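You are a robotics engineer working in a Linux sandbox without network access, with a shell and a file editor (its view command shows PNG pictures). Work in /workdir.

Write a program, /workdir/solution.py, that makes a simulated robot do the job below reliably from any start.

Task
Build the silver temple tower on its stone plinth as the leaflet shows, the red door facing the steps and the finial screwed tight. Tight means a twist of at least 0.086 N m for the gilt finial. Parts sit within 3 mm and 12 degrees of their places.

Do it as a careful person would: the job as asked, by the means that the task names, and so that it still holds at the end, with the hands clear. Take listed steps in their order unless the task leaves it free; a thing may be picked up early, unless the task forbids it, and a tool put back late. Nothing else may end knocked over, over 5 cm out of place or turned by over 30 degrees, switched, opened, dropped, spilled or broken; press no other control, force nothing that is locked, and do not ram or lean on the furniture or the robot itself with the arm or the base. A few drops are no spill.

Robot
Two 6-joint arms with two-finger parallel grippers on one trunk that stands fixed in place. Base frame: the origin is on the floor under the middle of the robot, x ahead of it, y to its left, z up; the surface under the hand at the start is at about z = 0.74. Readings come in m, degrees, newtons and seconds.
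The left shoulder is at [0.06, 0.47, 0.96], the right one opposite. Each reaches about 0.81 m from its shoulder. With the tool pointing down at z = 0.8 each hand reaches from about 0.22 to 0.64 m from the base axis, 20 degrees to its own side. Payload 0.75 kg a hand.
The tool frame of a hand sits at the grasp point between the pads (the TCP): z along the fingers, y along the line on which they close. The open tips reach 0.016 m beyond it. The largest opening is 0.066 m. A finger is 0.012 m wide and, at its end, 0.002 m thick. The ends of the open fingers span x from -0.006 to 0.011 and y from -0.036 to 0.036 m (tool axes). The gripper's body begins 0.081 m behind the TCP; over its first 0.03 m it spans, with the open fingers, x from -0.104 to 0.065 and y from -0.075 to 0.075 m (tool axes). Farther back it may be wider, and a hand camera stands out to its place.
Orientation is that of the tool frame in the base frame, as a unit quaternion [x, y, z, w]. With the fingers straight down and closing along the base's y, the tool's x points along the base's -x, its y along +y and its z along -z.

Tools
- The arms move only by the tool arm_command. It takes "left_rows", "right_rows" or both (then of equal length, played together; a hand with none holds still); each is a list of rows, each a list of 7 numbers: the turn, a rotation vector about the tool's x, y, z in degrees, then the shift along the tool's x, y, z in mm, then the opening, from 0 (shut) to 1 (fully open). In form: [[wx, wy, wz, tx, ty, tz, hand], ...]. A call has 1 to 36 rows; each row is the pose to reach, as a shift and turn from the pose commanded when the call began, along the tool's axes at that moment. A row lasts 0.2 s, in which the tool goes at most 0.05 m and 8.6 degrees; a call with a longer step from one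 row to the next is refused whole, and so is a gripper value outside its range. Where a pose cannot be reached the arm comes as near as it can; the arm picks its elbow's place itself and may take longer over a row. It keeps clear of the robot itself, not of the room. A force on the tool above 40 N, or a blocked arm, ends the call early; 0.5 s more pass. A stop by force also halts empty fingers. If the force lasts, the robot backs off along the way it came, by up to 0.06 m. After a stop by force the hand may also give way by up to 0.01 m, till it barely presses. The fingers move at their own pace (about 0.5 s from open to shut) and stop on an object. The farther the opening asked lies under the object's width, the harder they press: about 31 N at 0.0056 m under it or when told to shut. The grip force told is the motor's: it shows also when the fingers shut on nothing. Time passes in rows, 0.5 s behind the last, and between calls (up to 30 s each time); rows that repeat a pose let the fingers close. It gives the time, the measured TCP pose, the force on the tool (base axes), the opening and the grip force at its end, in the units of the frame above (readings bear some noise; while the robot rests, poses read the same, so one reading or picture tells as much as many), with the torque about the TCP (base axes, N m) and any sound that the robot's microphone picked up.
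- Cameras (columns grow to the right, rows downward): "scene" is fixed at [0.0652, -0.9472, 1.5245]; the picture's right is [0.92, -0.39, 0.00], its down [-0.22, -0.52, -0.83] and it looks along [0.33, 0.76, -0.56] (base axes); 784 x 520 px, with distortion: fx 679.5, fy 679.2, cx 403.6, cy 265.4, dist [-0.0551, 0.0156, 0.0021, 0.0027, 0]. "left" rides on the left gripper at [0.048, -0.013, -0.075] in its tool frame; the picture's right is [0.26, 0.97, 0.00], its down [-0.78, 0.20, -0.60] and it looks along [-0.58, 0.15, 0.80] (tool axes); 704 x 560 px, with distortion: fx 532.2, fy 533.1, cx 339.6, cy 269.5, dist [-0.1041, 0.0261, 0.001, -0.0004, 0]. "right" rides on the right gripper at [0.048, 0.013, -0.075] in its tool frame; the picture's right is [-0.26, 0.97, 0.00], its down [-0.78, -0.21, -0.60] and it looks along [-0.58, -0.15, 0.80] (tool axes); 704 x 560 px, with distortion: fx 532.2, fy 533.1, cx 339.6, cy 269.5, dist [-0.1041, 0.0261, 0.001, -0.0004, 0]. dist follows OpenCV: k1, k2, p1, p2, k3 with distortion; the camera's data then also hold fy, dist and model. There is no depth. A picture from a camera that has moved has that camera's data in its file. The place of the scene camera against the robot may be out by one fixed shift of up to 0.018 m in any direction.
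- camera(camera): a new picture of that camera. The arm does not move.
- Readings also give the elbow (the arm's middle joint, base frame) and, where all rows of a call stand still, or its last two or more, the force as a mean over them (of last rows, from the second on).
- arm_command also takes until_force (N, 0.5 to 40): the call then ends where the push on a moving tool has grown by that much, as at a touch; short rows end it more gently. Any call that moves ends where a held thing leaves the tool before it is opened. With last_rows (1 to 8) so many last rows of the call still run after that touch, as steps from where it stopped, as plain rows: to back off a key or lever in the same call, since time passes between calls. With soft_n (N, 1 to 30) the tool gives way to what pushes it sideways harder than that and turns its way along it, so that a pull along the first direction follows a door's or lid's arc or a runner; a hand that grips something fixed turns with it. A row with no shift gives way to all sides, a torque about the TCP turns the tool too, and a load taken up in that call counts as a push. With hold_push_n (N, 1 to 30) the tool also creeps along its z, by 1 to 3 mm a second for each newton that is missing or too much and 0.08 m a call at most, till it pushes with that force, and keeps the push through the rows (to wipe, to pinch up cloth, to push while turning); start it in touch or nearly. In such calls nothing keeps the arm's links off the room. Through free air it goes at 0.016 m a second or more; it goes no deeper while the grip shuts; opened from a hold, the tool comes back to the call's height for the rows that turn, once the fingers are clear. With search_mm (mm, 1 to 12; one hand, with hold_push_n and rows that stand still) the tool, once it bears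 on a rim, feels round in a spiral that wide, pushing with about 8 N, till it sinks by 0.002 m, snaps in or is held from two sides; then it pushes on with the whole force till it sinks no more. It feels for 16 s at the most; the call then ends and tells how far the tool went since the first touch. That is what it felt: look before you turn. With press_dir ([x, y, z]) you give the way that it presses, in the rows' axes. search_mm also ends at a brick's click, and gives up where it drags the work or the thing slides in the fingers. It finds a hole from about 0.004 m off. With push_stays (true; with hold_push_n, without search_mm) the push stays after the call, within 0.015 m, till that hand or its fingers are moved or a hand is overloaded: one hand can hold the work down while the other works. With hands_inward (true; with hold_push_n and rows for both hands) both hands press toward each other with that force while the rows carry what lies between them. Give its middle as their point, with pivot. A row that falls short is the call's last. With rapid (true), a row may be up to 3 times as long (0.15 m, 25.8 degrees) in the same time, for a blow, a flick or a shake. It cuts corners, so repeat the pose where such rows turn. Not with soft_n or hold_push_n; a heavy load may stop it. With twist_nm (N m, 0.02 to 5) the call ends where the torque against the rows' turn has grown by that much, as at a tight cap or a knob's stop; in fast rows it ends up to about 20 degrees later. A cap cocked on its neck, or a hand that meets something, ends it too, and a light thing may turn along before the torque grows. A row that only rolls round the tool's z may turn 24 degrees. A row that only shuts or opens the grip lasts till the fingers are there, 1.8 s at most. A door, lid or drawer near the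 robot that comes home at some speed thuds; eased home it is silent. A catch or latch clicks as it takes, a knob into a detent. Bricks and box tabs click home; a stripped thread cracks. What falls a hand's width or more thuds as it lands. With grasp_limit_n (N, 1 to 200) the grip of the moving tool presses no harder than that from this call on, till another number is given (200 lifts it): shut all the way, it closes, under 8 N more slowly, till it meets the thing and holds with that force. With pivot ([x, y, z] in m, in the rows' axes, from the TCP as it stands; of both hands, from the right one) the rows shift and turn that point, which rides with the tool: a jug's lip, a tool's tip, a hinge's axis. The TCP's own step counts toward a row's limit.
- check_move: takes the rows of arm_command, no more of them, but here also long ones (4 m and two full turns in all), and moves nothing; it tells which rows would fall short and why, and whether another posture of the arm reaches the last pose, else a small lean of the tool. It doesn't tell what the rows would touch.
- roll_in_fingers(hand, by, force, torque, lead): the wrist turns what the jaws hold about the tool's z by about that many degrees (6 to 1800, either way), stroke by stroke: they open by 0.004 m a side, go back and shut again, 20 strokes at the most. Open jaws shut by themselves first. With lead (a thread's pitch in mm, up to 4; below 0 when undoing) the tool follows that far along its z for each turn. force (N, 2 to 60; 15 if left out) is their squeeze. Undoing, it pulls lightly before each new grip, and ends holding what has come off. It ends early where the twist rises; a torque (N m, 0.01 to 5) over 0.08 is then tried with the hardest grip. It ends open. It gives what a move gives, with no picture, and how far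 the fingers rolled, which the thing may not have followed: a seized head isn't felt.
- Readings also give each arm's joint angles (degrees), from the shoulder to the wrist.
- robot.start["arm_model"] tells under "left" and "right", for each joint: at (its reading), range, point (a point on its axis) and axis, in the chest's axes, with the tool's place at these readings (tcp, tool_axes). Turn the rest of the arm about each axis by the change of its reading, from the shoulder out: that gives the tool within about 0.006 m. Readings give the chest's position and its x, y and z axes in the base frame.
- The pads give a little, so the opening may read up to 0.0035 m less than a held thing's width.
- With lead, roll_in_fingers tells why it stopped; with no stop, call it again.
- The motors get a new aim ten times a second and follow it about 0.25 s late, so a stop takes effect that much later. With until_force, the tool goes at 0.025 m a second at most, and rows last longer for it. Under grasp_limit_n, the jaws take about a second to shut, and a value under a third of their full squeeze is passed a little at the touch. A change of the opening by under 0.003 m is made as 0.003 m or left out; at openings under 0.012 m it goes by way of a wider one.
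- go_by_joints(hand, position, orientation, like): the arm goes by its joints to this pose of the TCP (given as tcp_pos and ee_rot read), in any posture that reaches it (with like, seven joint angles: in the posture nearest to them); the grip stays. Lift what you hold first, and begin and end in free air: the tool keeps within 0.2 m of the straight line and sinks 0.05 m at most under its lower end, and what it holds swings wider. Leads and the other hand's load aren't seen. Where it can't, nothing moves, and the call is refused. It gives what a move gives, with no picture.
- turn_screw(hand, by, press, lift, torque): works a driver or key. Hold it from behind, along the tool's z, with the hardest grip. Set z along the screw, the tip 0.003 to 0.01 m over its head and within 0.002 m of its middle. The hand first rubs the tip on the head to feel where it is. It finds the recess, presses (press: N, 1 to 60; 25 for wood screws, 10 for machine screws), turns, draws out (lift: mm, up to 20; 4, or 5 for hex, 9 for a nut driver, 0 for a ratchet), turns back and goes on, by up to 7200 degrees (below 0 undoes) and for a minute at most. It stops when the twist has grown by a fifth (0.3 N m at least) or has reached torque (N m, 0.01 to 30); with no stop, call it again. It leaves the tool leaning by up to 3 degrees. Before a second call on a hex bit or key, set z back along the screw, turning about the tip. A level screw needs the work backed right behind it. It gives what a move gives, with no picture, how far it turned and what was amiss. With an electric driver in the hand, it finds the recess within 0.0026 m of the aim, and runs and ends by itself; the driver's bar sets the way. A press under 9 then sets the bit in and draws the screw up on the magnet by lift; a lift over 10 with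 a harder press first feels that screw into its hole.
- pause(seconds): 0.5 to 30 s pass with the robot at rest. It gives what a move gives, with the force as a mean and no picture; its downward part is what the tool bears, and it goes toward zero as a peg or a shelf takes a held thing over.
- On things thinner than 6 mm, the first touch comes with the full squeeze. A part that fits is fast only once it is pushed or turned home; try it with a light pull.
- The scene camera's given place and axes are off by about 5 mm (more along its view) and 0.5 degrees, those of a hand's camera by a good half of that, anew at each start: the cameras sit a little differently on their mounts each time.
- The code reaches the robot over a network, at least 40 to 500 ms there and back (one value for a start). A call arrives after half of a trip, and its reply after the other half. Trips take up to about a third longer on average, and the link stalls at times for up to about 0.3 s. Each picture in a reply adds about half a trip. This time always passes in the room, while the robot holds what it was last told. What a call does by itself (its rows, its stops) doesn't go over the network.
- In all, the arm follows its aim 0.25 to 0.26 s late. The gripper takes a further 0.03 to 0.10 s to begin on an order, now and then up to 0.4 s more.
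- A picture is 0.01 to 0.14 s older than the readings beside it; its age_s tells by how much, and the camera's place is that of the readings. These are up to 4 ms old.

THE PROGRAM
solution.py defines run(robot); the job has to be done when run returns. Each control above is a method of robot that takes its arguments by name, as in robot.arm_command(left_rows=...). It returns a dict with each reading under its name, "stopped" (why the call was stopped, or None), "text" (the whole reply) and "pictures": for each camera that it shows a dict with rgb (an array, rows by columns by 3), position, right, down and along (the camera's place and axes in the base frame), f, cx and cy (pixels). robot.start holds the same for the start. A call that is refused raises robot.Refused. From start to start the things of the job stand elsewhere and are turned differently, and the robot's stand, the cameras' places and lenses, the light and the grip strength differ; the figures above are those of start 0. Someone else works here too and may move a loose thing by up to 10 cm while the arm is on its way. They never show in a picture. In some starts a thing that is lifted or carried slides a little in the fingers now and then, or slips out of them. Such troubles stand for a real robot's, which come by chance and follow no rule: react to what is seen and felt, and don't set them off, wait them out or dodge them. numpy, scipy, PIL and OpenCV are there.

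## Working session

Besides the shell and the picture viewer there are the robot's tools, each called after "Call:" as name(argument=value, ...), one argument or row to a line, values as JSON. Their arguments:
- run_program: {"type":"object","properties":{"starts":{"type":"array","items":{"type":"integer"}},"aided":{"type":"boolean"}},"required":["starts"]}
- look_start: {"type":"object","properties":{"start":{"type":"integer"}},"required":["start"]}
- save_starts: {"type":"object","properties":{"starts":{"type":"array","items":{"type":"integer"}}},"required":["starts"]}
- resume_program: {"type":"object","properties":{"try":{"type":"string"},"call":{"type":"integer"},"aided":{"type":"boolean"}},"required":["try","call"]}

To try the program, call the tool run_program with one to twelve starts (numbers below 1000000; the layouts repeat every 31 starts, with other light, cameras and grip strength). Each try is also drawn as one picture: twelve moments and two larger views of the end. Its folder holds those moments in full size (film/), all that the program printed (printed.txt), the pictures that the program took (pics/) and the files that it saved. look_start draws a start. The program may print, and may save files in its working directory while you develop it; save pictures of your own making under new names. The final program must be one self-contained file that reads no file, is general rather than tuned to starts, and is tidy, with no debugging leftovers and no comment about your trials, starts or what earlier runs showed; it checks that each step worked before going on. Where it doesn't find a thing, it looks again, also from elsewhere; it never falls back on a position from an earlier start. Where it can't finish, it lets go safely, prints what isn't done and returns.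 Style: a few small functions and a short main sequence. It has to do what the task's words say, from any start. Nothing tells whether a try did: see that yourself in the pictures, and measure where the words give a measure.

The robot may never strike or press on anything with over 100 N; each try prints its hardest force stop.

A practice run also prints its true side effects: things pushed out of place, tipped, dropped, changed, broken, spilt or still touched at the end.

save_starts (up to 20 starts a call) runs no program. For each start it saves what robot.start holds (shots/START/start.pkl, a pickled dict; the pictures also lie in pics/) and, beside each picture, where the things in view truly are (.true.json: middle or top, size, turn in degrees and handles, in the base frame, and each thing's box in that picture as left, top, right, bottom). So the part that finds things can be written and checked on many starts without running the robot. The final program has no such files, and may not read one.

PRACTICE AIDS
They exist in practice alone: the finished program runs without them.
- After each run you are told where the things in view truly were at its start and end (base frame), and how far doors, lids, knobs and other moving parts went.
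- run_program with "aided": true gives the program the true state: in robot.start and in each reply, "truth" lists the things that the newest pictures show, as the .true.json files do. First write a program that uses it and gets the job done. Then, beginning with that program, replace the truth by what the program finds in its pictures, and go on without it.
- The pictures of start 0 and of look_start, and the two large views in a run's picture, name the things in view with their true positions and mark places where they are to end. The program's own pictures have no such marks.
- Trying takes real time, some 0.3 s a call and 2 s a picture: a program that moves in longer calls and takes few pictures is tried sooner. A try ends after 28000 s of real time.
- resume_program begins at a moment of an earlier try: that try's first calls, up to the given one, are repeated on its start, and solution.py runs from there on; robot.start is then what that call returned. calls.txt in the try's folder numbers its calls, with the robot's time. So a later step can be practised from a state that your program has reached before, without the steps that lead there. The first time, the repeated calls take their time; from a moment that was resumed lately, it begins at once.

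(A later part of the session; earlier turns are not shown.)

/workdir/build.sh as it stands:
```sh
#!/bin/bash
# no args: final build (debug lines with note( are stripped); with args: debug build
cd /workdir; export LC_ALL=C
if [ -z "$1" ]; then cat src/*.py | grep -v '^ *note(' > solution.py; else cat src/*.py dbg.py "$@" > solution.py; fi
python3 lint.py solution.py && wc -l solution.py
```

```bash
cd /workdir; cat src/g_survey.py src/h_plan.py
```

```text
# ---------------------------------------------------------------- finding the things

def against_wood(view, plane):
    """The plane's colours in log units against the bare wood, and where the view shows them."""
    tones, shown = sample(view.tones, view.project(plane)), view.shows(plane)
    return tones - np.median(tones[shown & (plane[..., 0] > 0.25)], 0), shown


def top_view(views, plane):
    """The plane's colours as most views show them."""
    layers = [np.ma.array(tones, mask=~shown[..., None].repeat(3, -1))
              for tones, shown in (against_wood(view, plane) for view in views)]
    return np.ma.median(np.ma.stack(layers), 0).filled(0).astype(np.float32)


def find_plinth(views):
    """The pose of the big grey square, turned so that its bright steps lie toward -y."""
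    plane = table_grid(0.004, SLAB.height)
    grey = np.clip(top_view(views, plane) @ np.float32([-1, 0, 1]), 0, 0.35)
    blobs = plane[tuple(peaks(2 * cv2.blur(grey, (23, 23)) - cv2.blur(grey, (43, 43)) * 1.6, 15, 0.1)[:3].T)]
    dx, dy, yaw = np.mgrid[-0.009:0.01:0.003, -0.009:0.01:0.003, 0:90:3].reshape(3, -1)
    fits = []
    for blob in blobs:
        shown, poses = [view for view in views if view.shows(blob)], standing(blob[0] + dx, blob[1] + dy, yaw)
        fits.append(SLAB.fit(shown, poses[SLAB.evidence(shown, poses)[0].argmax()], [0.0015, 0.0015, 0, 0, 0, 1.5]))
    note('plinth', [(pose[:2, 3] - blob[:2], blob[:2], round(quality, 2)) for blob, (pose, quality) in zip(blobs, fits)])
    pose, quality = max(fits, key=lambda fit: fit[1], default=(None, -1))
    if quality < 0.25:
        raise Mishap("the plinth is not to be seen")
    sides = pose @ spin(2, np.arange(0, 360, 90))
    patch = carry(sides, box_points((-0.008, -0.052, SLAB.height), (0.008, -0.04, SLAB.height), 0.004))
    brightness = [np.where(view.shows(patch), sample(view.tones, view.project(patch)).sum(-1), np.nan) for view in views]
    return sides[np.nanmedian(np.hstack(brightness), 1).argmax()]


def rate_hole(views, point):
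    """For each kind of part, how well it explains the hole at this point, and its pose there."""
    ring = point + spin(2, np.arange(0, 360, 20))[:, :3, 0] * 0.007
    gilt = np.mean([np.median(sample(view.tones, view.project(ring)) @ GILT) for view in views]) > 0.2
    rated = {}
    for shape in set(TOWER):
        poses = shift(*point - UP * shape.height) @ spin(2, np.arange(0, 90, 3))
        total = shape.evidence(views, poses)[0] / len(views)
        squareness = total.max() - total.mean()
        if squareness > 3 and abs(point[2] - TABLE - shape.height) < 0.007:
            rated[shape] = total.max() + squareness + 8 * (gilt and shape is SPACER), poses[total.argmax()]
    return rated


def find_parts(bench, views):
    """The parts that stand on the table, found by their holes; the first time they also refine the calibration."""
    marks, wanted = Marks(views), bench.todo[:-1]
    seen_in = [[view for view, known, _ in marks.sightings if mark in known] for mark in range(len(marks.points))]
    rated = [rate_hole(seen, point) if len(seen) > 1 else {} for seen, point in zip(seen_in, marks.points)]
    scores = np.array([[rates.get(shape, [0])[0] for rates in rated] for shape in wanted]).reshape(-1, len(rated))
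    best = np.array([max((score for score, _ in rates.values()), default=0) for rates in rated])
    scores *= (scores > best - 6) & (scores > 15)
    found = [(wanted[part], mark) for part, mark in zip(*linear_sum_assignment(-scores)) if scores[part, mark]]
    if bench.ground is None:
        for shape, mark in found:
            marks.height[mark], marks.doubt[mark] = TABLE + shape.height, 0.0007
        marks.arms = bench.arms
        marks.adjust()
        for view in views:
            view.place()
    return [Thing(shape, shape.fit(seen_in[mark], standing(*marks.points[mark, :2], yaw_of(rated[mark][shape][1])),
                                   [0.0005, 0.0005, 0, 0, 0, 2], 1)[0]) for shape, mark in found]


def find_finial(bench, views):
    """The finial, lying or standing at one of the gilt spots that nothing else explains."""
    plane = table_grid(0.002, FINIAL.half)
    gilt = cv2.GaussianBlur(top_view(views, plane) @ GILT, (0, 0), 2)
    spots = plane[tuple(peaks(gilt - cv2.blur(gilt, (21, 21)), 11, 0.04).T)]
    taken = np.array([thing.middle()[:2] for thing in bench.things] + [bench.plinth[:2, 3]])
    gaps = norm(spots[:, None, :2] - taken, axis=-1).min(1)
    lying = np.array([spin(2, yaw) @ spin(1, 90) @ shift(z=-along)
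                      for yaw in range(0, 360, 12) for along in (0.006, 0.009, 0.012)])
    fits = []
    for spot in spots[(gaps > 0.02) & (spots[:, 0] > 0.17)][:8]:
        shown, poses = [view for view in views if view.shows(spot)], shift(*spot) @ lying
        total, seen = FINIAL.evidence(shown, poses)
        for pose, quality in (FINIAL.fit(shown, poses[total.argmax()], [0, 0.0015, 0.0015, 5, 0, 0], 1),
                              FINIAL.fit(shown, standing(*spot[:2], 0), [0.003, 0.003, 0, 0, 0, 0])):
            fits.append((pose, (quality - np.mean(total / (seen + 1))) * len(shown) ** 0.5))
    note('finial', [(pose[:2, 3], round(score, 2)) for pose, score in sorted(fits, key=lambda fit: -fit[1])[:3]])
    pose, score = max(fits, key=lambda fit: fit[1], default=(None, 0))
    return [Thing(FINIAL, pose)] if score > 1.75 else []


def survey(bench):
    """Looks the table over with both hands and notes where everything is."""
    views = []
    for arm, joints in itertools.product(bench.arms, SURVEY):
        bench.travel(arm, joints)
        views.append(arm.look())
    identify(bench, views)


def shows_wood(view, height):
    """Where the view shows bare wood behind the plane at this height, and where it shows that plane at all."""
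    tones, shown = against_wood(view, PLANE + UP * height)
    tones, shown = cv2.medianBlur(tones, 5), cv2.erode(shown.astype(np.uint8), disc(0.006))
    edges = cv2.morphologyEx(tones.mean(-1), cv2.MORPH_GRADIENT, np.ones((3, 3)))
    return shown * (tones.std(-1) < 0.075) * (edges < 0.12), shown


def find_ground(bench, views):
    """Heights of the surroundings: bare wood, a trace more where nothing may be put, and other people's things."""
    votes, seen = np.sum([shows_wood(view, 0) for view in views], 0)
    ours = np.zeros(PLANE.shape[:2], np.uint8)
    for corners in [thing.corners() for thing in bench.things] + [footprint(bench.plinth)]:
        paint(ours, corners, 1)
    bare = ((votes > 0.6 * seen) & (seen > 1)) | cv2.dilate(ours, disc(0.016))
    bare = cv2.morphologyEx(bare, cv2.MORPH_CLOSE, disc(0.002))
    labels, x = cv2.connectedComponents(bare, connectivity=4)[1], PLANE[..., 0]
    table = labels == np.bincount(labels[bare > 0]).argmax()
    foreign = ~cv2.morphologyEx(bare, cv2.MORPH_CLOSE, disc(0.006)).astype(bool) & (x > np.percentile(x[table], 3))
    for thing in bench.things:
        foreign &= norm(PLANE - thing.middle(), axis=-1) > 0.05
    tall = np.full(x.shape, 0.022)
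    for height in (0.022, 0.034, 0.046):
        tall[~np.any([cv2.erode(shows_wood(view, height)[0], disc(0.002)) for view in views], 0)] = height + 0.012
    leaflet = (x - x[ours > 0].max() - 0.015) * 1.4
    tall = np.where(leaflet > 0, np.maximum(leaflet, 0.058), tall)
    return np.float32(TABLE + np.where(foreign, tall, TRACE * (~table | (x < 0.2))))


def sits(bench, views):
    """Whether the views show the part whose turn it is on the tower; the shrine room shows by hiding the gilt rod."""
    shape = bench.todo[0]
    if shape is SHRINE:
        rod = carry(bench.plinth @ shift(z=bench.level()), box_points((-0.004, -0.004, 0.003), (0.004, 0.004, 0.009), 0.002))
        gilt = [np.percentile(sample(view.tones, view.project(rod)) @ GILT, 80) for view in views if view.shows(rod).all()]
        note('sits shrine', np.round(gilt, 2), round(np.median(gilt or [1]), 2))
        return np.median(gilt or [1]) < 0.19
    steps = [0.0006, 0.0006, 0.0015, 0, 0, 0] if shape is FINIAL else [0.0006, 0.0006, 0.0005, 0, 0, 2]
    pose, quality = shape.fit(views, bench.plinth @ shift(z=bench.level()), steps, 1)
    note('sits', shape.name, (between(bench.plinth @ shift(z=bench.level()), pose) * [1e3, 1e3, 1e3, 1, 1, 1]).round(1), round(quality, 2))
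    return quality > CRISP


def identify(bench, views):
    if bench.ground is None:
        Marks(views, bench.arms)
    bench.things = find_parts(bench, views)
    bench.plinth = find_plinth(views)
    bench.things += find_finial(bench, views)
    shape = bench.todo[0]
    if sum(thing.shape is shape for thing in bench.things) < bench.todo.count(shape) and sits(bench, views):
        bench.todo = bench.todo[1:]
    ground = find_ground(bench, views)
    bench.ground = ground if bench.ground is None else np.minimum(ground, bench.ground)
    bench.surveyed, bench.placed = True, False
    note('found', len(bench.things), 'of', len(bench.todo), 'plinth', bench.plinth[:2, 3].round(3), round(yaw_of(bench.plinth)))


def look_at(bench, target, eyes):
    """A view of the target from the first of these places that a hand's camera can get to, if any."""
    heights = Heights(bench)
    turns = pointing(*np.mgrid[0:360:15, -10:60:10].reshape(2, -1))
    for eye, arm in itertools.product(eyes, sorted(bench.arms, key=lambda arm: norm(arm.shoulder[:3, 3] - target))):
        tools = shift(*(eye - (turns @ arm.mount)[:, :3, 3]).T) @ turns
        x, y, z = carry(inv(tools @ arm.mount), [target])[:, 0].T
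        joints = arm.joints_for(tools[np.hypot(x, y + 0.12 * z) < 0.12 * z])
        joints = joints[heights.clear(arm, joints, WIDEST, roomy=True)]
        if len(joints):
            bench.travel(arm, min(joints, key=lambda each: abs(each - arm.goal).max()))
            return arm.look()
    return None


def redness(view, pose):
    """How much redder than its top the shrine room is where a door in its -y face would be."""
    door = box_points((-0.002, -SHRINE.half, 0.007), (0.002, -SHRINE.half, 0.015), 0.002)
    top = box_points((-0.012, -0.012, SHRINE.height), (0.012, 0.012, SHRINE.height), 0.008)
    return np.subtract(*(np.median(sample(view.tones, view.project(carry(pose, points))) @ [1, -2, 1])
                         for points in (door, top)))


def find_door(bench, shrine):
    """Looks at the shrine room's faces in turn and, once sure, turns its pose so that the door is toward -y."""
    faces, plain = shrine.pose @ spin(2, np.arange(0, 360, 90)), []
    for k in np.argsort(faces[:, 0, 1])[::-1]:
        eyes = carry(faces[k], [[x, y, z] for y, z in ((-0.11, 0.17), (-0.08, 0.17), (-0.13, 0.25))
                                for x in (0, 0.06, -0.06)])
        view = look_at(bench, shrine.middle(), eyes)
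        if view:
            face = refit(SHRINE, view, faces[k])
            note('door', k, round(redness(view, face), 2), round(yaw_of(face)))
            if redness(view, face) > 0.25:
                shrine.pose, shrine.door_known = face, True
                return
            plain.append(k)
    if len(plain) == 3:
        shrine.pose, shrine.door_known = np.delete(faces, plain, 0)[0], True


def refit(shape, view, pose):
    """The exact pose of a thing that should be near this one, standing or lying."""
    if view is None:
        raise Mishap(f"the {shape.name} cannot be looked at")
    steps = [0.002, 0.002, 0, 0, 0, 2 * (not shape.round)] if pose[2, 2] > 0.7 else [0, 0.002, 0.002, 3, 0, 0]
    found, quality = shape.fit([view], pose, steps, 3)
    note('refit', shape.name, (between(pose, found) * [1e3, 1e3, 1e3, 1, 1, 1]).round(1), round(quality, 2))
    if quality < CRISP:
        raise Mishap(f"the {shape.name} is not where it should be")
    return found


# ---------------------------------------------------------------- planning how to carry things

@dataclass
class Move:
    """A way to carry a thing: the arm, the tool's pose in the thing's frame, and the pose the thing is to get."""
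    arm: Arm
    hand: np.ndarray
    opening: float
    askew: bool = False
    goal: np.ndarray = None
    ease: float = 12


def hold(thing, azimuth, tilt):
    """Tool pose in the thing's frame, with the fingertips just clear of the table and of the plane of its foot."""
    tool = pointing(azimuth, tilt)
    tips = carry(tool, [[-0.003, 0, 0.016], [0.009, 0, 0.016]])
    axis, foot = thing.pose[:3, 2], thing.pose[:3, 3]
    if thing.lying():
        tool[:3, 3] = foot + axis * (0.0015 - (tips @ axis).min())
    elif thing.shape is FINIAL:
        tool[:3, 3] = foot
    else:
        tool[:3, 3] = foot - tips.mean(0) - (tips[0] - tips[1]) * np.clip(tilt / 110, -0.35, 0.35)
    tool[2, 3] = TABLE + (0.008 if thing.shape is SHRINE else 0.002) - tips[:, 2].min()
    return inv(thing.pose) @ tool


def holds(bench, thing, tilts, skews=(0,), room=0.014):
    """The ways of holding the thing, with so much room between the open pads, as moves without a goal."""
    if thing.lying():
        azimuths = yaw_of(thing.pose @ spin(1, -90)) + np.array([0, 180])
    else:
        azimuths = yaw_of(thing.pose) + np.arange(0, 360, 30 if thing.shape.round else 90)
    widths = [2 * thing.shape.half * abs(spin(2, skew)[0, :2]).sum() for skew in skews]
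    return [Move(arm, hold(thing, azimuth + skew, tilt), min(width + room, WIDEST), skew != 0)
            for skew, width in zip(skews, widths) if width < WIDEST - 0.007
            for tilt in tilts for azimuth in azimuths for arm in bench.arms]


def takeable(heights, thing, moves):
    """Those of the moves that can begin where the thing is, the easy ones first."""
    ease = [min(heights.ease(move.arm, thing.pose @ move.hand, move.opening)[0], move.ease, 6) for move in moves]
    return [moves[k] for k in np.argsort(np.negative(ease), kind="stable") if ease[k]]


def grasps(bench, heights, thing):
    """The ways of taking the thing where it is: the usual ones or else ever more awkward ones."""
    for tilts, skews, room in [(TABLE_TILTS, [0], 0.014), (FINE_TILTS, [0], 0.01)] + [
            (FINE_TILTS, [skew, -skew], 0.01) for skew in (9, 18, 27, 36)]:
        if moves := takeable(heights, thing, holds(bench, thing, tilts, skews, room)):
            return moves
    return []


def toward(heights, moves, goals, rise=HOVER):
    """Each of the moves that reaches one of the goals, led to the first goal that it reaches with ease."""
    for move in moves:
        for some in np.array_split(goals, len(goals) // 300 + 1):
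            ease = heights.ease(move.arm, some @ move.hand, move.opening, rise)
            if ease.any():
                yield replace(move, goal=some[ease.argmax()], ease=ease.max())
                break


def free_poses(heights, thing):
    """The thing's pose carried to free spots of the table, the nearest first, in all turns."""
    spots, (x, y, _) = table_grid(0.025, 0).reshape(-1, 3), thing.middle()
    spots = spots[np.argsort(norm(spots - thing.middle(), axis=1))]
    turns = spin(2, np.arange(0, 360, 24)) @ shift(-x, -y) @ thing.pose
    poses = (shift(spots[:, 0], spots[:, 1])[:, None] @ turns).reshape(-1, 4, 4)
    half, height = thing.shape.half, thing.shape.height
    body = carry(poses, box_points((-half, -half, 0), (half, half, height), 0.025))
    return poses[heights.under(body, 0.016).max(1) < TABLE + TRACE / 2]


def starts_for(heights, thing, moves):
    """The free poses from which one of the moves could begin."""
    poses = free_poses(heights, thing)
    fine = np.zeros(len(poses), bool)
    for move in moves:
        fine[~fine] = heights.ease(move.arm, poses[~fine] @ move.hand, move.opening) > 5
    return poses[fine]


def first_move(bench, heights, thing, moves):
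    """One of the moves if it can begin where the thing is, or else one that takes it nearer to such a start."""
    for move in takeable(heights, thing, bench.varied(moves)):
        return move
    firsts = bench.varied(grasps(bench, heights, thing))
    for _ in range(2 if firsts else 0):
        starts = starts_for(heights, thing, moves)
        for move in toward(heights, firsts, starts):
            return move
        moves = list(toward(heights, holds(bench, thing, TABLE_TILTS), starts))
    raise Mishap(f"the {thing.shape.name} cannot be taken where it is")


def toward_rod(bench, thing):
    """The next move that takes the thing onto the rod or nearer to that; a lying finial is stood up first."""
    heights, upright = Heights(bench, thing), thing
    if thing.lying():
        upright = Thing(thing.shape, standing(*thing.middle()[:2], 0))
    turns = np.arange(0, 360, 30 if thing.shape is FINIAL else 360 if thing.shape is SHRINE else 90)
    moves = list(toward(Heights(bench, thing, tower=False), holds(bench, upright, (0,) if thing.shape is FINIAL else ROD_TILTS),
                        bench.plinth @ standing(0, 0, turns, bench.level()), ABOVE - bench.level()))
    moves = [move for move in moves if move.ease > 7] or moves
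    if thing.lying():
        moves = list(toward(heights, holds(bench, thing, RIGHTING_TILTS), starts_for(heights, upright, moves)))
    return first_move(bench, heights, thing, moves)


def aside(bench, thing, allowed):
    """The next move that takes the thing to a free spot of which the function allows the pose."""
    heights = Heights(bench, thing)
    poses = free_poses(heights, thing)
    return first_move(bench, heights, thing, list(toward(heights, holds(bench, thing, TABLE_TILTS), poses[allowed(poses)])))
```

```bash
cd /workdir; cat src/i_moves.py src/j_tower.py src/k_finial.py src/l_plinth.py src/z_main.py
```

```text
# ---------------------------------------------------------------- picking up and setting down

def check_grip(arm, shape, askew=False):
    if not 2 * shape.half - 0.005 < arm.opening < 2 * shape.half * (1.42 if askew else 1) + 0.003:
        raise Mishap(f"the {shape.name} is not between the pads, which are {arm.opening * 1000:.0f} mm apart")


def check_hold(arm):
    """Measures how the thing lies between the pads, and gives the view with the thing left out."""
    held = arm.held
    check_grip(arm, held.shape)
    view = arm.look()
    tool = arm.tool(view.joints)
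    across = abs(held.pose[1, :3]).argmax()
    steps = np.r_[[0.0012] * 3, 0, 0, 0]
    steps[across], steps[3 + across] = 0.0003, 2
    steps[2] *= held.shape is not FINIAL
    pose, quality = held.shape.fit([view], tool @ held.pose, steps)
    note('held', (between(tool @ held.pose, pose) * [1e3, 1e3, 1e3, 1, 1, 1]).round(1), round(quality, 2))
    if quality < CRISP:
        raise Mishap(f"the {held.shape.name} has shifted in the fingers")
    held.pose = inv(tool) @ pose
    view.hide(carry(tool, held.corners()))
    return view


def pick(bench, thing, move):
    """Takes a close look at the thing, grips it and lifts it a little."""
    arm = move.arm
    hover = lifted(thing.pose @ move.hand, move.opening)
    if hover[2, 0] < -0.1:
        eyes = carry(shift(*thing.middle()) @ spin(2, np.arange(0, 360, 60)), [[0.05, 0, 0.17], [0.1, 0, 0.25]])
        view = look_at(bench, thing.middle(), eyes.swapaxes(0, 1).reshape(-1, 3))
    else:
        bench.travel(arm, arm.joints_for(hover))
        view = arm.look()
    thing.pose = refit(thing.shape, view, thing.pose)
    grasp, opening = thing.pose @ move.hand, move.opening
    bench.travel(arm, arm.joints_for(lifted(grasp, opening)))
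    arm.set_grip(opening)
    for height in (0.012, 0):
        arm.glide(lifted(grasp, opening, height))
        arm.settle(lifted(grasp, opening, height), 0.001, 4)
    note('at grasp', (between(grasp, arm.tool()) * [1e3, 1e3, 1e3, 1, 1, 1]).round(1))
    if norm(between(grasp, arm.tool())[:3]) > 0.005:
        raise Mishap(f"the hand does not get to the {thing.shape.name}")
    arm.set_grip(0)
    check_grip(arm, thing.shape, move.askew)
    arm.held, arm.origin = Thing(thing.shape, inv(move.hand), thing.door_known), thing.pose
    bench.things.remove(thing)
    arm.glide(lifted(grasp, opening))


def let_go(arm, rise):
    """Opens the fingers and draws the hand straight up."""
    arm.set_grip(min(arm.opening + 0.016, WIDEST))
    arm.held = None
    arm.glide(shift(z=rise) @ arm.tool(arm.goal), 0.02)
    arm.set_grip(WIDEST)


def set_down(bench, arm, goal):
    bench.travel(arm, arm.joints_for(shift(z=HOVER) @ goal @ inv(arm.held.pose)))
    check_grip(arm, arm.held.shape, askew=True)
    for height in (0.012, 0):
        release = shift(z=height) @ goal @ inv(arm.held.pose)
        arm.glide(release)
        arm.settle(release, 0.001, 2)
    bench.things.append(Thing(arm.held.shape, goal, arm.held.door_known))
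    let_go(arm, HOVER)


# ---------------------------------------------------------------- threading parts onto the rod

def tool_over(arm, goal, height, x=0.0, y=0.0):
    """Tool pose that has the held part over its goal, with its foot at this height over the table."""
    return shift(x, y, TABLE + height - goal[2, 3]) @ goal @ inv(arm.held.pose)


def foot_height(arm):
    return (arm.tool() @ arm.held.pose)[2, 3] - TABLE


def sight_rod(bench, arm, goal):
    """Finds the rod's tip from two sides with the part in hand, and gives the goal as it then lies."""
    view = check_hold(arm)
    room = cv2.erode(view.open, np.ones((31, 31)), borderValue=0)
    tip = carry(bench.plinth, [UP * STUD.height, UP * 0.2])
    offsets = (spin(2, np.arange(0, 360, 20))[:, None, :2, 0] * np.c_[0.025:0.1:0.01]).reshape(-1, 2)
    tools = tool_over(arm, goal, ABOVE, *offsets.T)
    joints = arm.joints_for(tools)
    shown = sample(room, view.project(carry(arm.tool(view.joints) @ inv(tools), tip))).min(1) > 0.9
    costs = norm(offsets, axis=1) + 0.006 * np.clip(7 - leeway(joints), 0, 7)
    pairs = list(itertools.combinations(np.flatnonzero(shown & Heights(bench).clear(arm, joints, arm.opening)), 2))
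    if not pairs:
        raise Mishap("the rod cannot be seen past the part")
    first, second = offsets[list(min(pairs, key=lambda pair: (
        costs[list(pair)].sum() / norm(offsets[pair[0]] - offsets[pair[1]]) ** 0.6)))]
    bench.travel(arm, arm.joints_for(tool_over(arm, goal, ABOVE)))
    views = []
    for offset in (first, second):
        arm.glide(tool_over(arm, goal, ABOVE, *offset), 0.02)
        views.append(check_hold(arm))
    end = STUD.on(CAP, 0.205) if arm.held.shape is FINIAL else STUD.on(ROD, bench.level())
    pose, quality = end.fit(views, bench.plinth, [0.001, 0.001, 0, 0, 0, 0], 5)
    note('rod', first.round(3), second.round(3), ((pose - bench.plinth)[:2, 3] * 1e3).round(1), round(quality, 2))
    if quality < CRISP:
        raise Mishap("the rod is not where it should be")
    goal, bench.plinth = pose @ inv(bench.plinth) @ goal, pose
    return goal


def sinks(arm, goal, height, stride=0.003, slack=0.005):
    """Lowers the held part to this height, with one more push if it lags; tells whether it got there."""
    arm.glide(tool_over(arm, goal, height), stride)
    if foot_height(arm) > height + 0.003:
        arm.glide(tool_over(arm, goal, height - 0.005))
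    note('sink', round(height, 3), (between(shift(z=TABLE + height - goal[2, 3]) @ goal, arm.tool() @ arm.held.pose) * [1e3, 1e3, 1e3, 1, 1, 1]).round(1))
    return foot_height(arm) < height + slack


def dab(arm, goal, ledge, radii):
    """Dabs at growing distances round the goal until the part sinks past the ledge; gives the goal that did it."""
    offsets = [(0, 0)] + [spin(2, turn + 30 * k)[:2, 0] * radius
                          for k, radius in enumerate(radii) for turn in (0, 180, 60, 240, 120, 300)]
    for offset in offsets:
        trial = shift(*offset) @ goal
        arm.glide(tool_over(arm, trial, ledge + 0.004))
        arm.settle(tool_over(arm, trial, ledge + 0.004))
        if sinks(arm, trial, ledge - 0.008):
            return trial
        arm.glide(tool_over(arm, trial, ledge + 0.004))
    raise Mishap(f"the {arm.held.shape.name} does not go onto the rod")


def thread(bench, arm, goal):
    """Leads the held part over the stud and the rod's shoulder, and down onto the tower."""
    goal = sight_rod(bench, arm, goal)
    arm.glide(tool_over(arm, goal, ABOVE - 0.005), 0.02)
    arm.settle(tool_over(arm, goal, ABOVE - 0.005), 0.001)
    check_hold(arm)
    before, goal = arm.held.pose, dab(arm, goal, STUD.height, (0.002, 0.004))
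    check_hold(arm)
    if norm(between(before, arm.held.pose) / [0.003, 0.003, 0.006, 6, 6, 6]) > 1:
        raise Mishap(f"the {arm.held.shape.name} has been pushed back in the fingers")
    arm.held.pose = before
    if arm.held.shape is not FINIAL:
        goal = dab(arm, goal, ROD.height, (0.0008, 0.0016))
        for height in np.linspace(0.2, bench.level() - 0.001, int((0.21 - bench.level()) / 0.035) + 2)[1:]:
            if not sinks(arm, goal, height, 0.008, 0.008):
                raise Mishap(f"the {arm.held.shape.name} sticks on the rod")
    let_go(arm, ABOVE + 0.015 - bench.level())
    if not sits(bench, [inspect(bench)]):
        raise Mishap(f"the {bench.todo[0].name} is not to be seen on the tower")
    bench.todo = bench.todo[1:]


def inspect(bench):
    """Looks at the tower from above and aside, takes the plinth's pose anew, and gives the view."""
    eyes = carry(bench.plinth @ spin(2, np.arange(15, 360, 30)), [[0.12, 0, 0.37], [0.17, 0, 0.34]])
    eyes = eyes[np.argsort([min(norm(arm.tool()[:3, 3] - eye) for arm in bench.arms) for eye in eyes[:, 0]])]
    view = look_at(bench, bench.plinth[:3, 3] + UP * bench.level() * 0.6, np.vstack([eyes[:, 0], eyes[:, 1]]))
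    bench.plinth = refit(SLAB, view, bench.plinth)
    return view



# ---------------------------------------------------------------- screwing the finial tight

def wrist_over(arm, point, height, roll):
    """Joints that have the hand upright over the point, its wrist rolled by this much against the thread's sense."""
    joints = arm.joints_for(shift(*point[:2], TABLE + height) @ pointing(0, 0))
    return np.r_[joints[:5], -roll * SENSE[arm.side][5]]


def grip_finial(bench, arm):
    """Rolls the open hand back, sighting the finial from two sides on the way, and grips it low down."""
    pose, views = bench.plinth @ shift(z=bench.level() + 0.002), []
    arm.set_grip(AJAR)
    for roll in (0, STROKE / 2):
        arm.roll(wrist_over(arm, pose[:, 3], GRIP_HEIGHT, roll), 23)
        views.append(arm.look())
    pose, quality = FINIAL.fit(views, pose, [0.001, 0.001, 0.001, 0, 0, 0], 3)
    note('finial on stud', (between(bench.plinth @ shift(z=bench.level()), pose) * 1e3)[:3].round(1), round(quality, 2), (arm.tool()[:3, 3] - pose[:3, 3]).round(4))
    if quality < CRISP:
        raise Mishap("the finial is not on the stud")
    bench.plinth[:2, 3] = pose[:2, 3]
    arm.settle(arm.tool(wrist_over(arm, pose[:, 3], GRIP_HEIGHT, STROKE / 2)), 0.0006, 5)
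    arm.set_grip(0)
    check_grip(arm, FINIAL)


def stroke(bench, arm, friction):
    """Turns the finial on, in short steps once it bears on the crown block; tells whether it has got tight."""
    roll, twists = STROKE / 2, [0] * 8
    while roll > -STROKE / 2 and min(twists[-8:]) < BEARING:
        roll = max(roll - (40 if twists[-1] < BEARING and roll < STROKE / 2 else 12), -STROKE / 2)
        twists.append(arm.roll(wrist_over(arm, bench.plinth[:, 3], GRIP_HEIGHT - 0.003, roll), 10.5) - friction)
        check_grip(arm, FINIAL)
        if np.mean(twists[-2:]) > 1.45 * TIGHT or np.mean(twists[-6:]) > 1.2 * TIGHT:
            note('tight', np.round(twists[8:], 2), round(arm.tool()[2, 3] - TABLE, 4))
            return True
    note('turned', np.round(twists[8:], 2), round(arm.tool()[2, 3] - TABLE, 4))
    return False


def tighten(bench):
    """Measures the friction of the empty wrist, then screws the finial down stroke by stroke."""
    rod = bench.plinth[:, 3]
    arm = max(bench.arms, key=lambda arm: leeway(wrist_over(arm, rod, GRIP_HEIGHT, 0)))
    bench.travel(arm, wrist_over(arm, rod, GRIP_HEIGHT + 0.04, 0))
    arm.glide(arm.tool(wrist_over(arm, rod, GRIP_HEIGHT, 0)))
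    friction = np.mean([arm.roll(wrist_over(arm, rod, GRIP_HEIGHT, -roll), 10.5) for roll in range(15, 100, 15)])
    note('friction', round(friction, 3))
    for _ in range(14):
        grip_finial(bench, arm)
        if stroke(bench, arm, friction):
            bench.tight = True
            return
    raise Mishap("the finial does not get tight")

# ---------------------------------------------------------------- bringing the plinth within reach

def shoulder_gap(bench, points):
    return np.min([norm(points[..., :2] - arm.shoulder[:2, 3], axis=-1) for arm in bench.arms], 0)


def sweep_gap(bench, step, points):
    """How far the points lie from the area that the plinth sweeps in this step."""
    corners = footprint(bench.plinth)[:, :2]
    outline = cv2.convexHull(np.vstack([corners, corners + step]).astype(np.float32))
    return np.array([-cv2.pointPolygonTest(outline, point[:2], True) for point in points])


def in_the_way(bench, step):
    gaps = sweep_gap(bench, step, [thing.middle() for thing in bench.things])
    return [thing for thing, gap in zip(bench.things, gaps) if gap < thing.shape.half * 1.4 + 0.012 and step.any()]


def cut_off(bench, step, ways):
    """How many things could be taken in none of their ways once the whole tower stands where this step leads."""
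    future = copy.copy(bench)
    future.plinth, future.todo = shift(*step) @ bench.plinth, [FINIAL]
    heights, moved = Heights(future, *bench.things), in_the_way(bench, step)
    return sum(not any(takeable(heights, thing, [move]) for move in moves)
               for thing, moves in ways.items() if moves and thing not in moved)


def rod_grips(bench, heights, step):
    way = shift(*np.linspace(0, step, 5).T) @ bench.plinth
    for skew, tilt, turn, arm in itertools.product((0, 8, -8), (45, 50, 40, 36), (0, 90, 180, 270), bench.arms):
        hand = shift(z=0.065) @ pointing(turn + skew, tilt) @ shift(z=-0.006)
        if heights.ease(arm, way @ hand, 0.04, ABOVE - 0.05).all():
            yield Move(arm, hand, 0.04)


def plan_slide(bench):
    """The shortest free slide after which a hand can stand upright over the rod and no part is cut off."""
    steps = np.mgrid[-16:17, -16:17].reshape(2, -1).T * 0.0125
    ends, heights = shift(*steps.T) @ bench.plinth, Heights(bench, *bench.things, tower=False)
    steps = steps[(shoulder_gap(bench, ends[..., 3]) < REACH - 0.01 * steps.any(1))
                  & ((heights.under(carry(ends, footprint(np.eye(4))), 0.01).max(1) < TABLE + TRACE / 2) | ~steps.any(1))]
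    plans, ways = [], {thing: grasps(bench, heights, thing) for thing in bench.things}
    for step in sorted(steps, key=lambda step: norm(step) + 0.04 * len(in_the_way(bench, step))):
        move = next(rod_grips(bench, heights, step), None) if step.any() else None
        if move or not step.any():
            plans.append((cut_off(bench, step, ways), step, move))
            if plans[-1][0] == 0 or len(plans) > 60:
                break
    if not plans:
        raise Mishap("the plinth cannot be brought within reach")
    return min(plans, key=lambda plan: plan[0])[1:]


def slide_plinth(bench):
    """Clears the way, takes the rod low down and slides the plinth along the table."""
    step, move = plan_slide(bench)
    bench.placed = move is None
    if bench.placed:
        return
    note('slide', step.round(2), move.arm.side, [thing.shape.name for thing in in_the_way(bench, step)])
    for thing in in_the_way(bench, step)[:1]:
        margin = thing.shape.half * 1.4 + 0.035
        return carry_out(bench, thing, aside(bench, thing, lambda poses: (
            (sweep_gap(bench, step, poses[..., 3]) > margin) & (shoulder_gap(bench, poses[..., 3]) < 0.6))))
    arm, lift = move.arm, shift(z=ABOVE - 0.05)
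    bench.travel(arm, arm.joints_for(lift @ bench.plinth @ move.hand))
    grasp = refit(SLAB, arm.look(), bench.plinth) @ move.hand
    arm.set_grip(0.04)
    arm.settle(lift @ grasp, 0.001, 3)
    arm.glide(grasp)
    arm.settle(grasp, 0.001, 3)
    arm.set_grip(0)
    check_grip(arm, ROD)
    arm.glide(shift(*step) @ grasp, 0.006)
    note('slid', (between(shift(*step) @ grasp, arm.tool()) * [1e3, 1e3, 1e3, 1, 1, 1]).round(1))
    pose = arm.tool() @ inv(move.hand)
    bench.plinth = standing(*carry(pose, [UP * 0.065])[0, :2], yaw_of(pose))
    arm.follow([arm.joints])
    arm.set_grip(0.04)
    arm.glide(lift @ bench.plinth @ move.hand, 0.02)
    arm.set_grip(WIDEST)
    inspect(bench)
    bench.placed = shoulder_gap(bench, bench.plinth[:3, 3]) < REACH


# ---------------------------------------------------------------- the job

def carry_out(bench, thing, move):
    note('MOVE', thing.shape.name, move.arm.side, 'tilt', round(np.degrees(np.arcsin(np.clip((thing.pose @ move.hand)[2, 0], -1, 1)))), int(move.askew), thing.middle().round(3), '->', move.goal[:3, 3].round(3))
    pick(bench, thing, move)
    if move.goal[2, 3] < TABLE + 0.02:
        set_down(bench, move.arm, move.goal)
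        bench.surveyed = not move.askew
    else:
        thread(bench, move.arm, move.goal)


def next_part(bench):
    """Takes the part whose turn it is one move farther."""
    things = [thing for thing in bench.things if thing.shape is bench.todo[0]]
    if not things:
        raise Mishap(f"the {bench.todo[0].name} is not to be seen")
    thing = min(things, key=lambda thing: norm(thing.middle() - bench.plinth[:3, 3]))
    if thing.shape is SHRINE and not thing.door_known:
        find_door(bench, thing)
    if thing.shape is SHRINE and not thing.door_known:
        move = aside(bench, thing, lambda poses: shoulder_gap(bench, poses[..., 3]) < 0.45)
    else:
        move = toward_rod(bench, thing)
    carry_out(bench, thing, move)


def put_back(bench, arm):
    """Leaves a held part on the rod if it is threaded already, or else where it was taken from."""
    x, y, z = (inv(bench.plinth) @ arm.tool() @ arm.held.pose)[:3, 3]
    if np.hypot(x, y) < 0.005 and z < ROD.height - 0.005:
        arm.glide(shift(z=bench.level() + 0.001 - z) @ arm.tool(), 0.008)
    else:
        arm.glide(shift(z=ABOVE + 0.01 - z if np.hypot(x, y) < 0.08 else 0.02) @ arm.tool())
        set_down(bench, arm, arm.origin)


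def free_hands(bench):
    """After a mishap, gets the hands empty and up from the table; everything is then looked over again."""
    for arm in bench.arms:
        arm.anchor()
        if arm.held and arm.opening > 0.004:
            put_back(bench, arm)
        arm.held = None
        arm.set_grip(min(max(arm.opening + 0.014, AJAR), WIDEST))
        tool = arm.tool(arm.goal)
        rise = bench.summit() + TABLE + 0.04 - tool[2, 3]
        if rise > 0:
            near = norm((tool - bench.plinth)[:2, 3]) < 0.04
            arm.glide(lifted(tool, arm.grip, rise if near else min(rise, HOVER)), 0.02)
        arm.set_grip(WIDEST)
    bench.todo = bench.todo or [FINIAL]
    bench.upset = bench.surveyed = False


def advance(bench):
    if bench.upset:
        free_hands(bench)
    elif not bench.surveyed:
        survey(bench)
    elif not bench.placed and bench.level() < 0.05:
        slide_plinth(bench)
    elif bench.todo:
        next_part(bench)
    else:
        tighten(bench)


def begin(bench):
    for arm in bench.arms:
        arm.glide(shift(z=max(1.09 - arm.tool()[2, 3], 0.001)) @ arm.tool(), 0.03)
    for arm in bench.arms:
        arm.anchor()
        arm.follow([REST])


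def work(bench):
    """Advances the job step by step; after a mishap it starts afresh from what is then to be seen."""
    for _ in range(150):
        try:
            advance(bench)
        except (Mishap, bench.robot.Refused) as mishap:
            print(f"Trying again, as {mishap}.")
            bench.upset = True
            bench.mishaps.append(len(bench.todo))
        if bench.tight or bench.mishaps.count(len(bench.todo)) > 6:
            return


def withdraw(bench):
    try:
        free_hands(bench)
        bench.travel(bench.arms[0], REST)
    except (Mishap, bench.robot.Refused) as mishap:
        print(f"The arms are not back at rest, as {mishap}.")


def run(robot):
    bench = Bench(robot)
    begin(bench)
    work(bench)
    missing = [f"the {shape.name} is not on the tower" for shape in bench.todo] + ["the finial is not tight"]
    withdraw(bench)
    print("The tower is built and the finial is tight." if bench.tight else f"Not done: {', '.join(missing)}.")
```

```bash
cd /workdir; cat cr.py; python3 cr.py 027 2>&1 | cut -c1-260
```

```text
"""crown yaw against the plinth during tightening, and final offsets of all parts"""
import pickle,glob,sys,numpy as np
for d in sorted(glob.glob('runs/%s*'%sys.argv[1])):
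    L=pickle.load(open(d+'/log.pkl','rb')); P=None; h=[]
    for l in L[1:]:
        if l[0]=='camera':
            T={t['name']:t for t in l[3].get('truth') or []}; P=T.get('stone plinth',P); c=T.get('silver crown block')
            if c and c['centre'][2]>.93 and P:
                v=((c['yaw']-P['yaw']+45)%90-45,c['tilt'],P['yaw'])
                if not h or h[-1][1:]!=v: h.append((l[1],)+v)
    print(d[-3:],' '.join('%d:%.0f/%s/%s'%x for x in h[-7:]))
    print('     ',[' '.join(l.split())[:330] for l in open(d+'/notes.txt') if ' tight ' in l or 'friction' in l])
168 808:0/4/-7.0 813:0/3/-7.0 822:0/2/-7.0 834:0/0/-7.0 1034:-4/0/-7.0
      ['894 friction 0.043', '1025 tight [0.03 0.04 0.03 0.08 0.04 0.14 0.02 0.22 0.25] 0.2279']
169 1311:0/3/-180.0 1321:0/0/-180.0 1363:-2/0/-180.0 1435:-2/0/180.0 1473:-1/0/180.0 1490:-2/0/180.0 1514:-5/0/180.0
      ['1378 friction 0.047', '1505 tight [0.01 0.03 0.03 0.02 0.01 0.18 0.1 ] 0.2272']
170 560:-5/0/-17.0 737:-4/0/-18.0 794:-8/0/-18.0
      ['659 friction 0.046', '784 tight [-0.01 0.02 0.03 0.02 0.06 0.03 0.07 0.13 0.19] 0.2276']
171 766:1/1/-147.0 783:1/0/-147.0 857:0/0/-147.0 876:-1/0/-147.0 938:-10/0/-147.0 959:-8/0/-147.0 986:-11/0/-148.0
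      ['837 friction 0.026', '977 tight [-0. 0.05 0.06 0.01 0.05 -0.03 0.12 0.08 0.13 0.19] 0.2283']
172 775:-1/3/-125.0 791:-1/2/-125.0 808:0/0/-125.0 958:-1/0/-126.0 979:0/0/-127.0 1024:-5/0/-131.0
      ['875 friction 0.026', '1015 tight [ 0.04 0.01 -0.01 0.05 0.03 0.08 0.11 0.08 0.15 0.18] 0.229']
173 958:1/2/-97.0 981:1/0/-97.0 1055:0/0/-97.0 1130:0/0/-98.0 1168:1/0/-98.0 1189:0/0/-98.0 1213:-4/0/-100.0
      ['1072 friction 0.031', '1204 tight [0.03 0.05 0.03 0.05 0.06 0.05 0.09 0.08 0.12 0.15] 0.228']
174 822:0/0/179.0 831:0/1/179.0 842:0/0/179.0 1229:0/0/178.0 1285:-1/0/178.0 1323:0/0/177.0 1347:-5/0/175.0
      ['1207 friction 0.043', '1338 tight [0.01 0.01 0.01 0.06 0.09 0.1 0.08 0.12 0.12 0.15] 0.229']
175 771:0/4/170.0 773:0/1/170.0 799:1/0/170.0 850:0/0/170.0 906:0/0/169.0 980:0/0/168.0 1002:-4/0/167.0
      ['863 friction 0.042', '993 tight [0.02 0.03 0.02 0.04 0.07 0.05 0.06 0.14 0.15] 0.2281']
176 925:0/4/-80.0 927:0/2/-80.0 948:0/23/-80.0 963:-1/0/-80.0
      []
177 649:0/1/-97.0 651:0/2/-97.0 657:0/1/-97.0 672:0/0/-97.0 867:-10/0/-97.0 910:-13/0/-97.0
      ['753 friction 0.012', '901 tight [ 0.04 -0.01 0.05 0.04 0.02 0.04 0.03 0.08 0.13 0.17] 0.2293']
178 611:0/1/82.0 613:1/1/82.0 615:0/1/82.0 620:1/1/82.0 634:-1/0/82.0 763:0/0/82.0 874:-4/0/82.0
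      ['716 friction 0.016', '865 tight [0.04 0.03 0.03 0.05 0.07 0.13 0.09 0.1 0.09 0.14] 0.2278']
179 
      []
```

```bash
cd /workdir; cat lg.py tt.py tdbg.py res.sh | head -150; ls runs | tail -30
```

```text
"""lg.py run from to : compact log"""
import sys,pickle,glob,numpy as np
np.set_printoptions(precision=4,suppress=True,linewidth=200)
L=pickle.load(open(glob.glob('runs/'+sys.argv[1])[0]+'/log.pkl','rb'))
side='left'
for l in L[1:]:
    if int(sys.argv[2])<=l[1]<=int(sys.argv[3]):
        kw,r=l[2],l[3]
        side=kw.get('hand') or kw.get('camera') or ('left' if 'left_rows' in kw else 'right' if 'right_rows' in kw else side)
        if l[0]=='camera': print(l[1],'camera'); continue
        rows=kw.get(side+'_rows'); o={k:v for k,v in kw.items() if 'rows' not in k and k not in('hand','position','orientation','like')}
        print(l[1],l[0][:8],side[0],(len(rows),np.round(rows[-1],1).tolist()) if rows else '',o or '','t',r['time_s'],'p',r[side+'_tcp_pos'],'q',np.delete(r[side+'_joint angles'],2).tolist(),'F',r[side+'_force'],'T',r[side+'_wrist_torque'],'op',r[side+'_opening'],r[side+'_grasp_force'],r.get('heard') or '',(r['stopped'] or '')[:60],r.get('fingers rolled',''),r.get('strokes',''))
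"""tt.py run name from to : truth history"""
import sys,pickle,glob
L=pickle.load(open(glob.glob('runs/'+sys.argv[1])[0]+'/log.pkl','rb')); last={}
for l in L[1:]:
    if int(sys.argv[3])<=l[1]<=int(sys.argv[4]) and l[0]=='camera':
        for n in sys.argv[2].split(','):
            s=[(t['centre'],t['yaw'],t['tilt']) for t in l[3].get('truth') or [] if n in t['name']]
            if s and s!=last.get(n): last[n]=s; print(l[1],n,*s)
import base64
import builtins
NOTES=open('notes.txt','w')
def note(*a): builtins.print('%4d'%SPY[0].n,*a,file=NOTES,flush=True)
def print(*a): note(*a); builtins.print(SPY[0].n,*[str(x)[:400] for x in a])
SPY=[]; STATES={}; RESUME=None; KINDS={k.name:k for k in TOWER+[FINIAL]}
def pack(t): return t and (t.shape.name,t.pose,t.door_known)
def unpack(t): return t and Thing(KINDS[t[0]],t[1],t[2])
def checkpoint(B,extra=None):
    s={k:v for k,v in vars(B).items() if k not in('robot','arms','things','todo')}
    if B.ground is not None: s['ground']=__import__('zlib').compress(B.ground.tobytes())
    STATES[SPY[0].n]=copy.deepcopy(dict(bench=s,things=[pack(t) for t in B.things],todo=len(B.todo),extra=extra,arms=[{k:(pack(v) if k=='held' else v) for k,v in vars(a).items() if k!='robot'} for a in B.arms]))
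def restore(robot,S):
    B=Bench.__new__(Bench); vars(B).update(S['bench']); B.robot=robot; B.things=[unpack(t) for t in S['things']]; B.todo=(TOWER+[FINIAL])[13-S['todo']:]; B.arms=[]
    if B.ground is not None: B.ground=np.frombuffer(__import__('zlib').decompress(B.ground),np.float32).reshape(PLANE.shape[:2]).copy()
    for d in S['arms']:
        a=Arm.__new__(Arm); vars(a).update(d); a.held=unpack(a.held); a.robot=robot; B.arms.append(a)
    return B
_advance=advance
def advance(B): checkpoint(B); _advance(B)
_run=run
def run(robot):
    robot=Spy(robot); SPY.append(robot)
    try:
        if RESUME: S=pickle.loads(base64.b64decode(RESUME)); resumed(restore(robot,S),S['extra'])
        else: _run(robot)
    except Exception as e: print('CRASH',traceback.format_exc(limit=-3))
    finally: robot.camera(camera='scene'); dump(); pickle.dump(STATES,open('states.pkl','wb'))
#!/bin/bash
# res.sh RUN CALL [file defining resumed(B,extra)] : debug build that goes on from a checkpoint
cd /workdir; python3 -c "
import pickle,base64;S=pickle.load(open('runs/$1/states.pkl','rb'));k=max(c for c in S if c<=$2);print('call',k);open('v/resume.py','w').write('RESUME=%r\ndef resumed(B,extra): work(B)\n'%base64.b64encode(pickle.dumps(S[k])))"
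./build.sh tdbg.py v/resume.py $3
025_start131
025_start132
025_start133
025_start134
025_start135
025_start136
026_start13
026_start14
026_start15
026_start17
026_start18
026_start19
026_start21
026_start22
026_start23
026_start25
026_start26
026_start29
027_start168
027_start169
027_start170
027_start171
027_start172
027_start173
027_start174
027_start175
027_start176
027_start177
027_start178
027_start179
```

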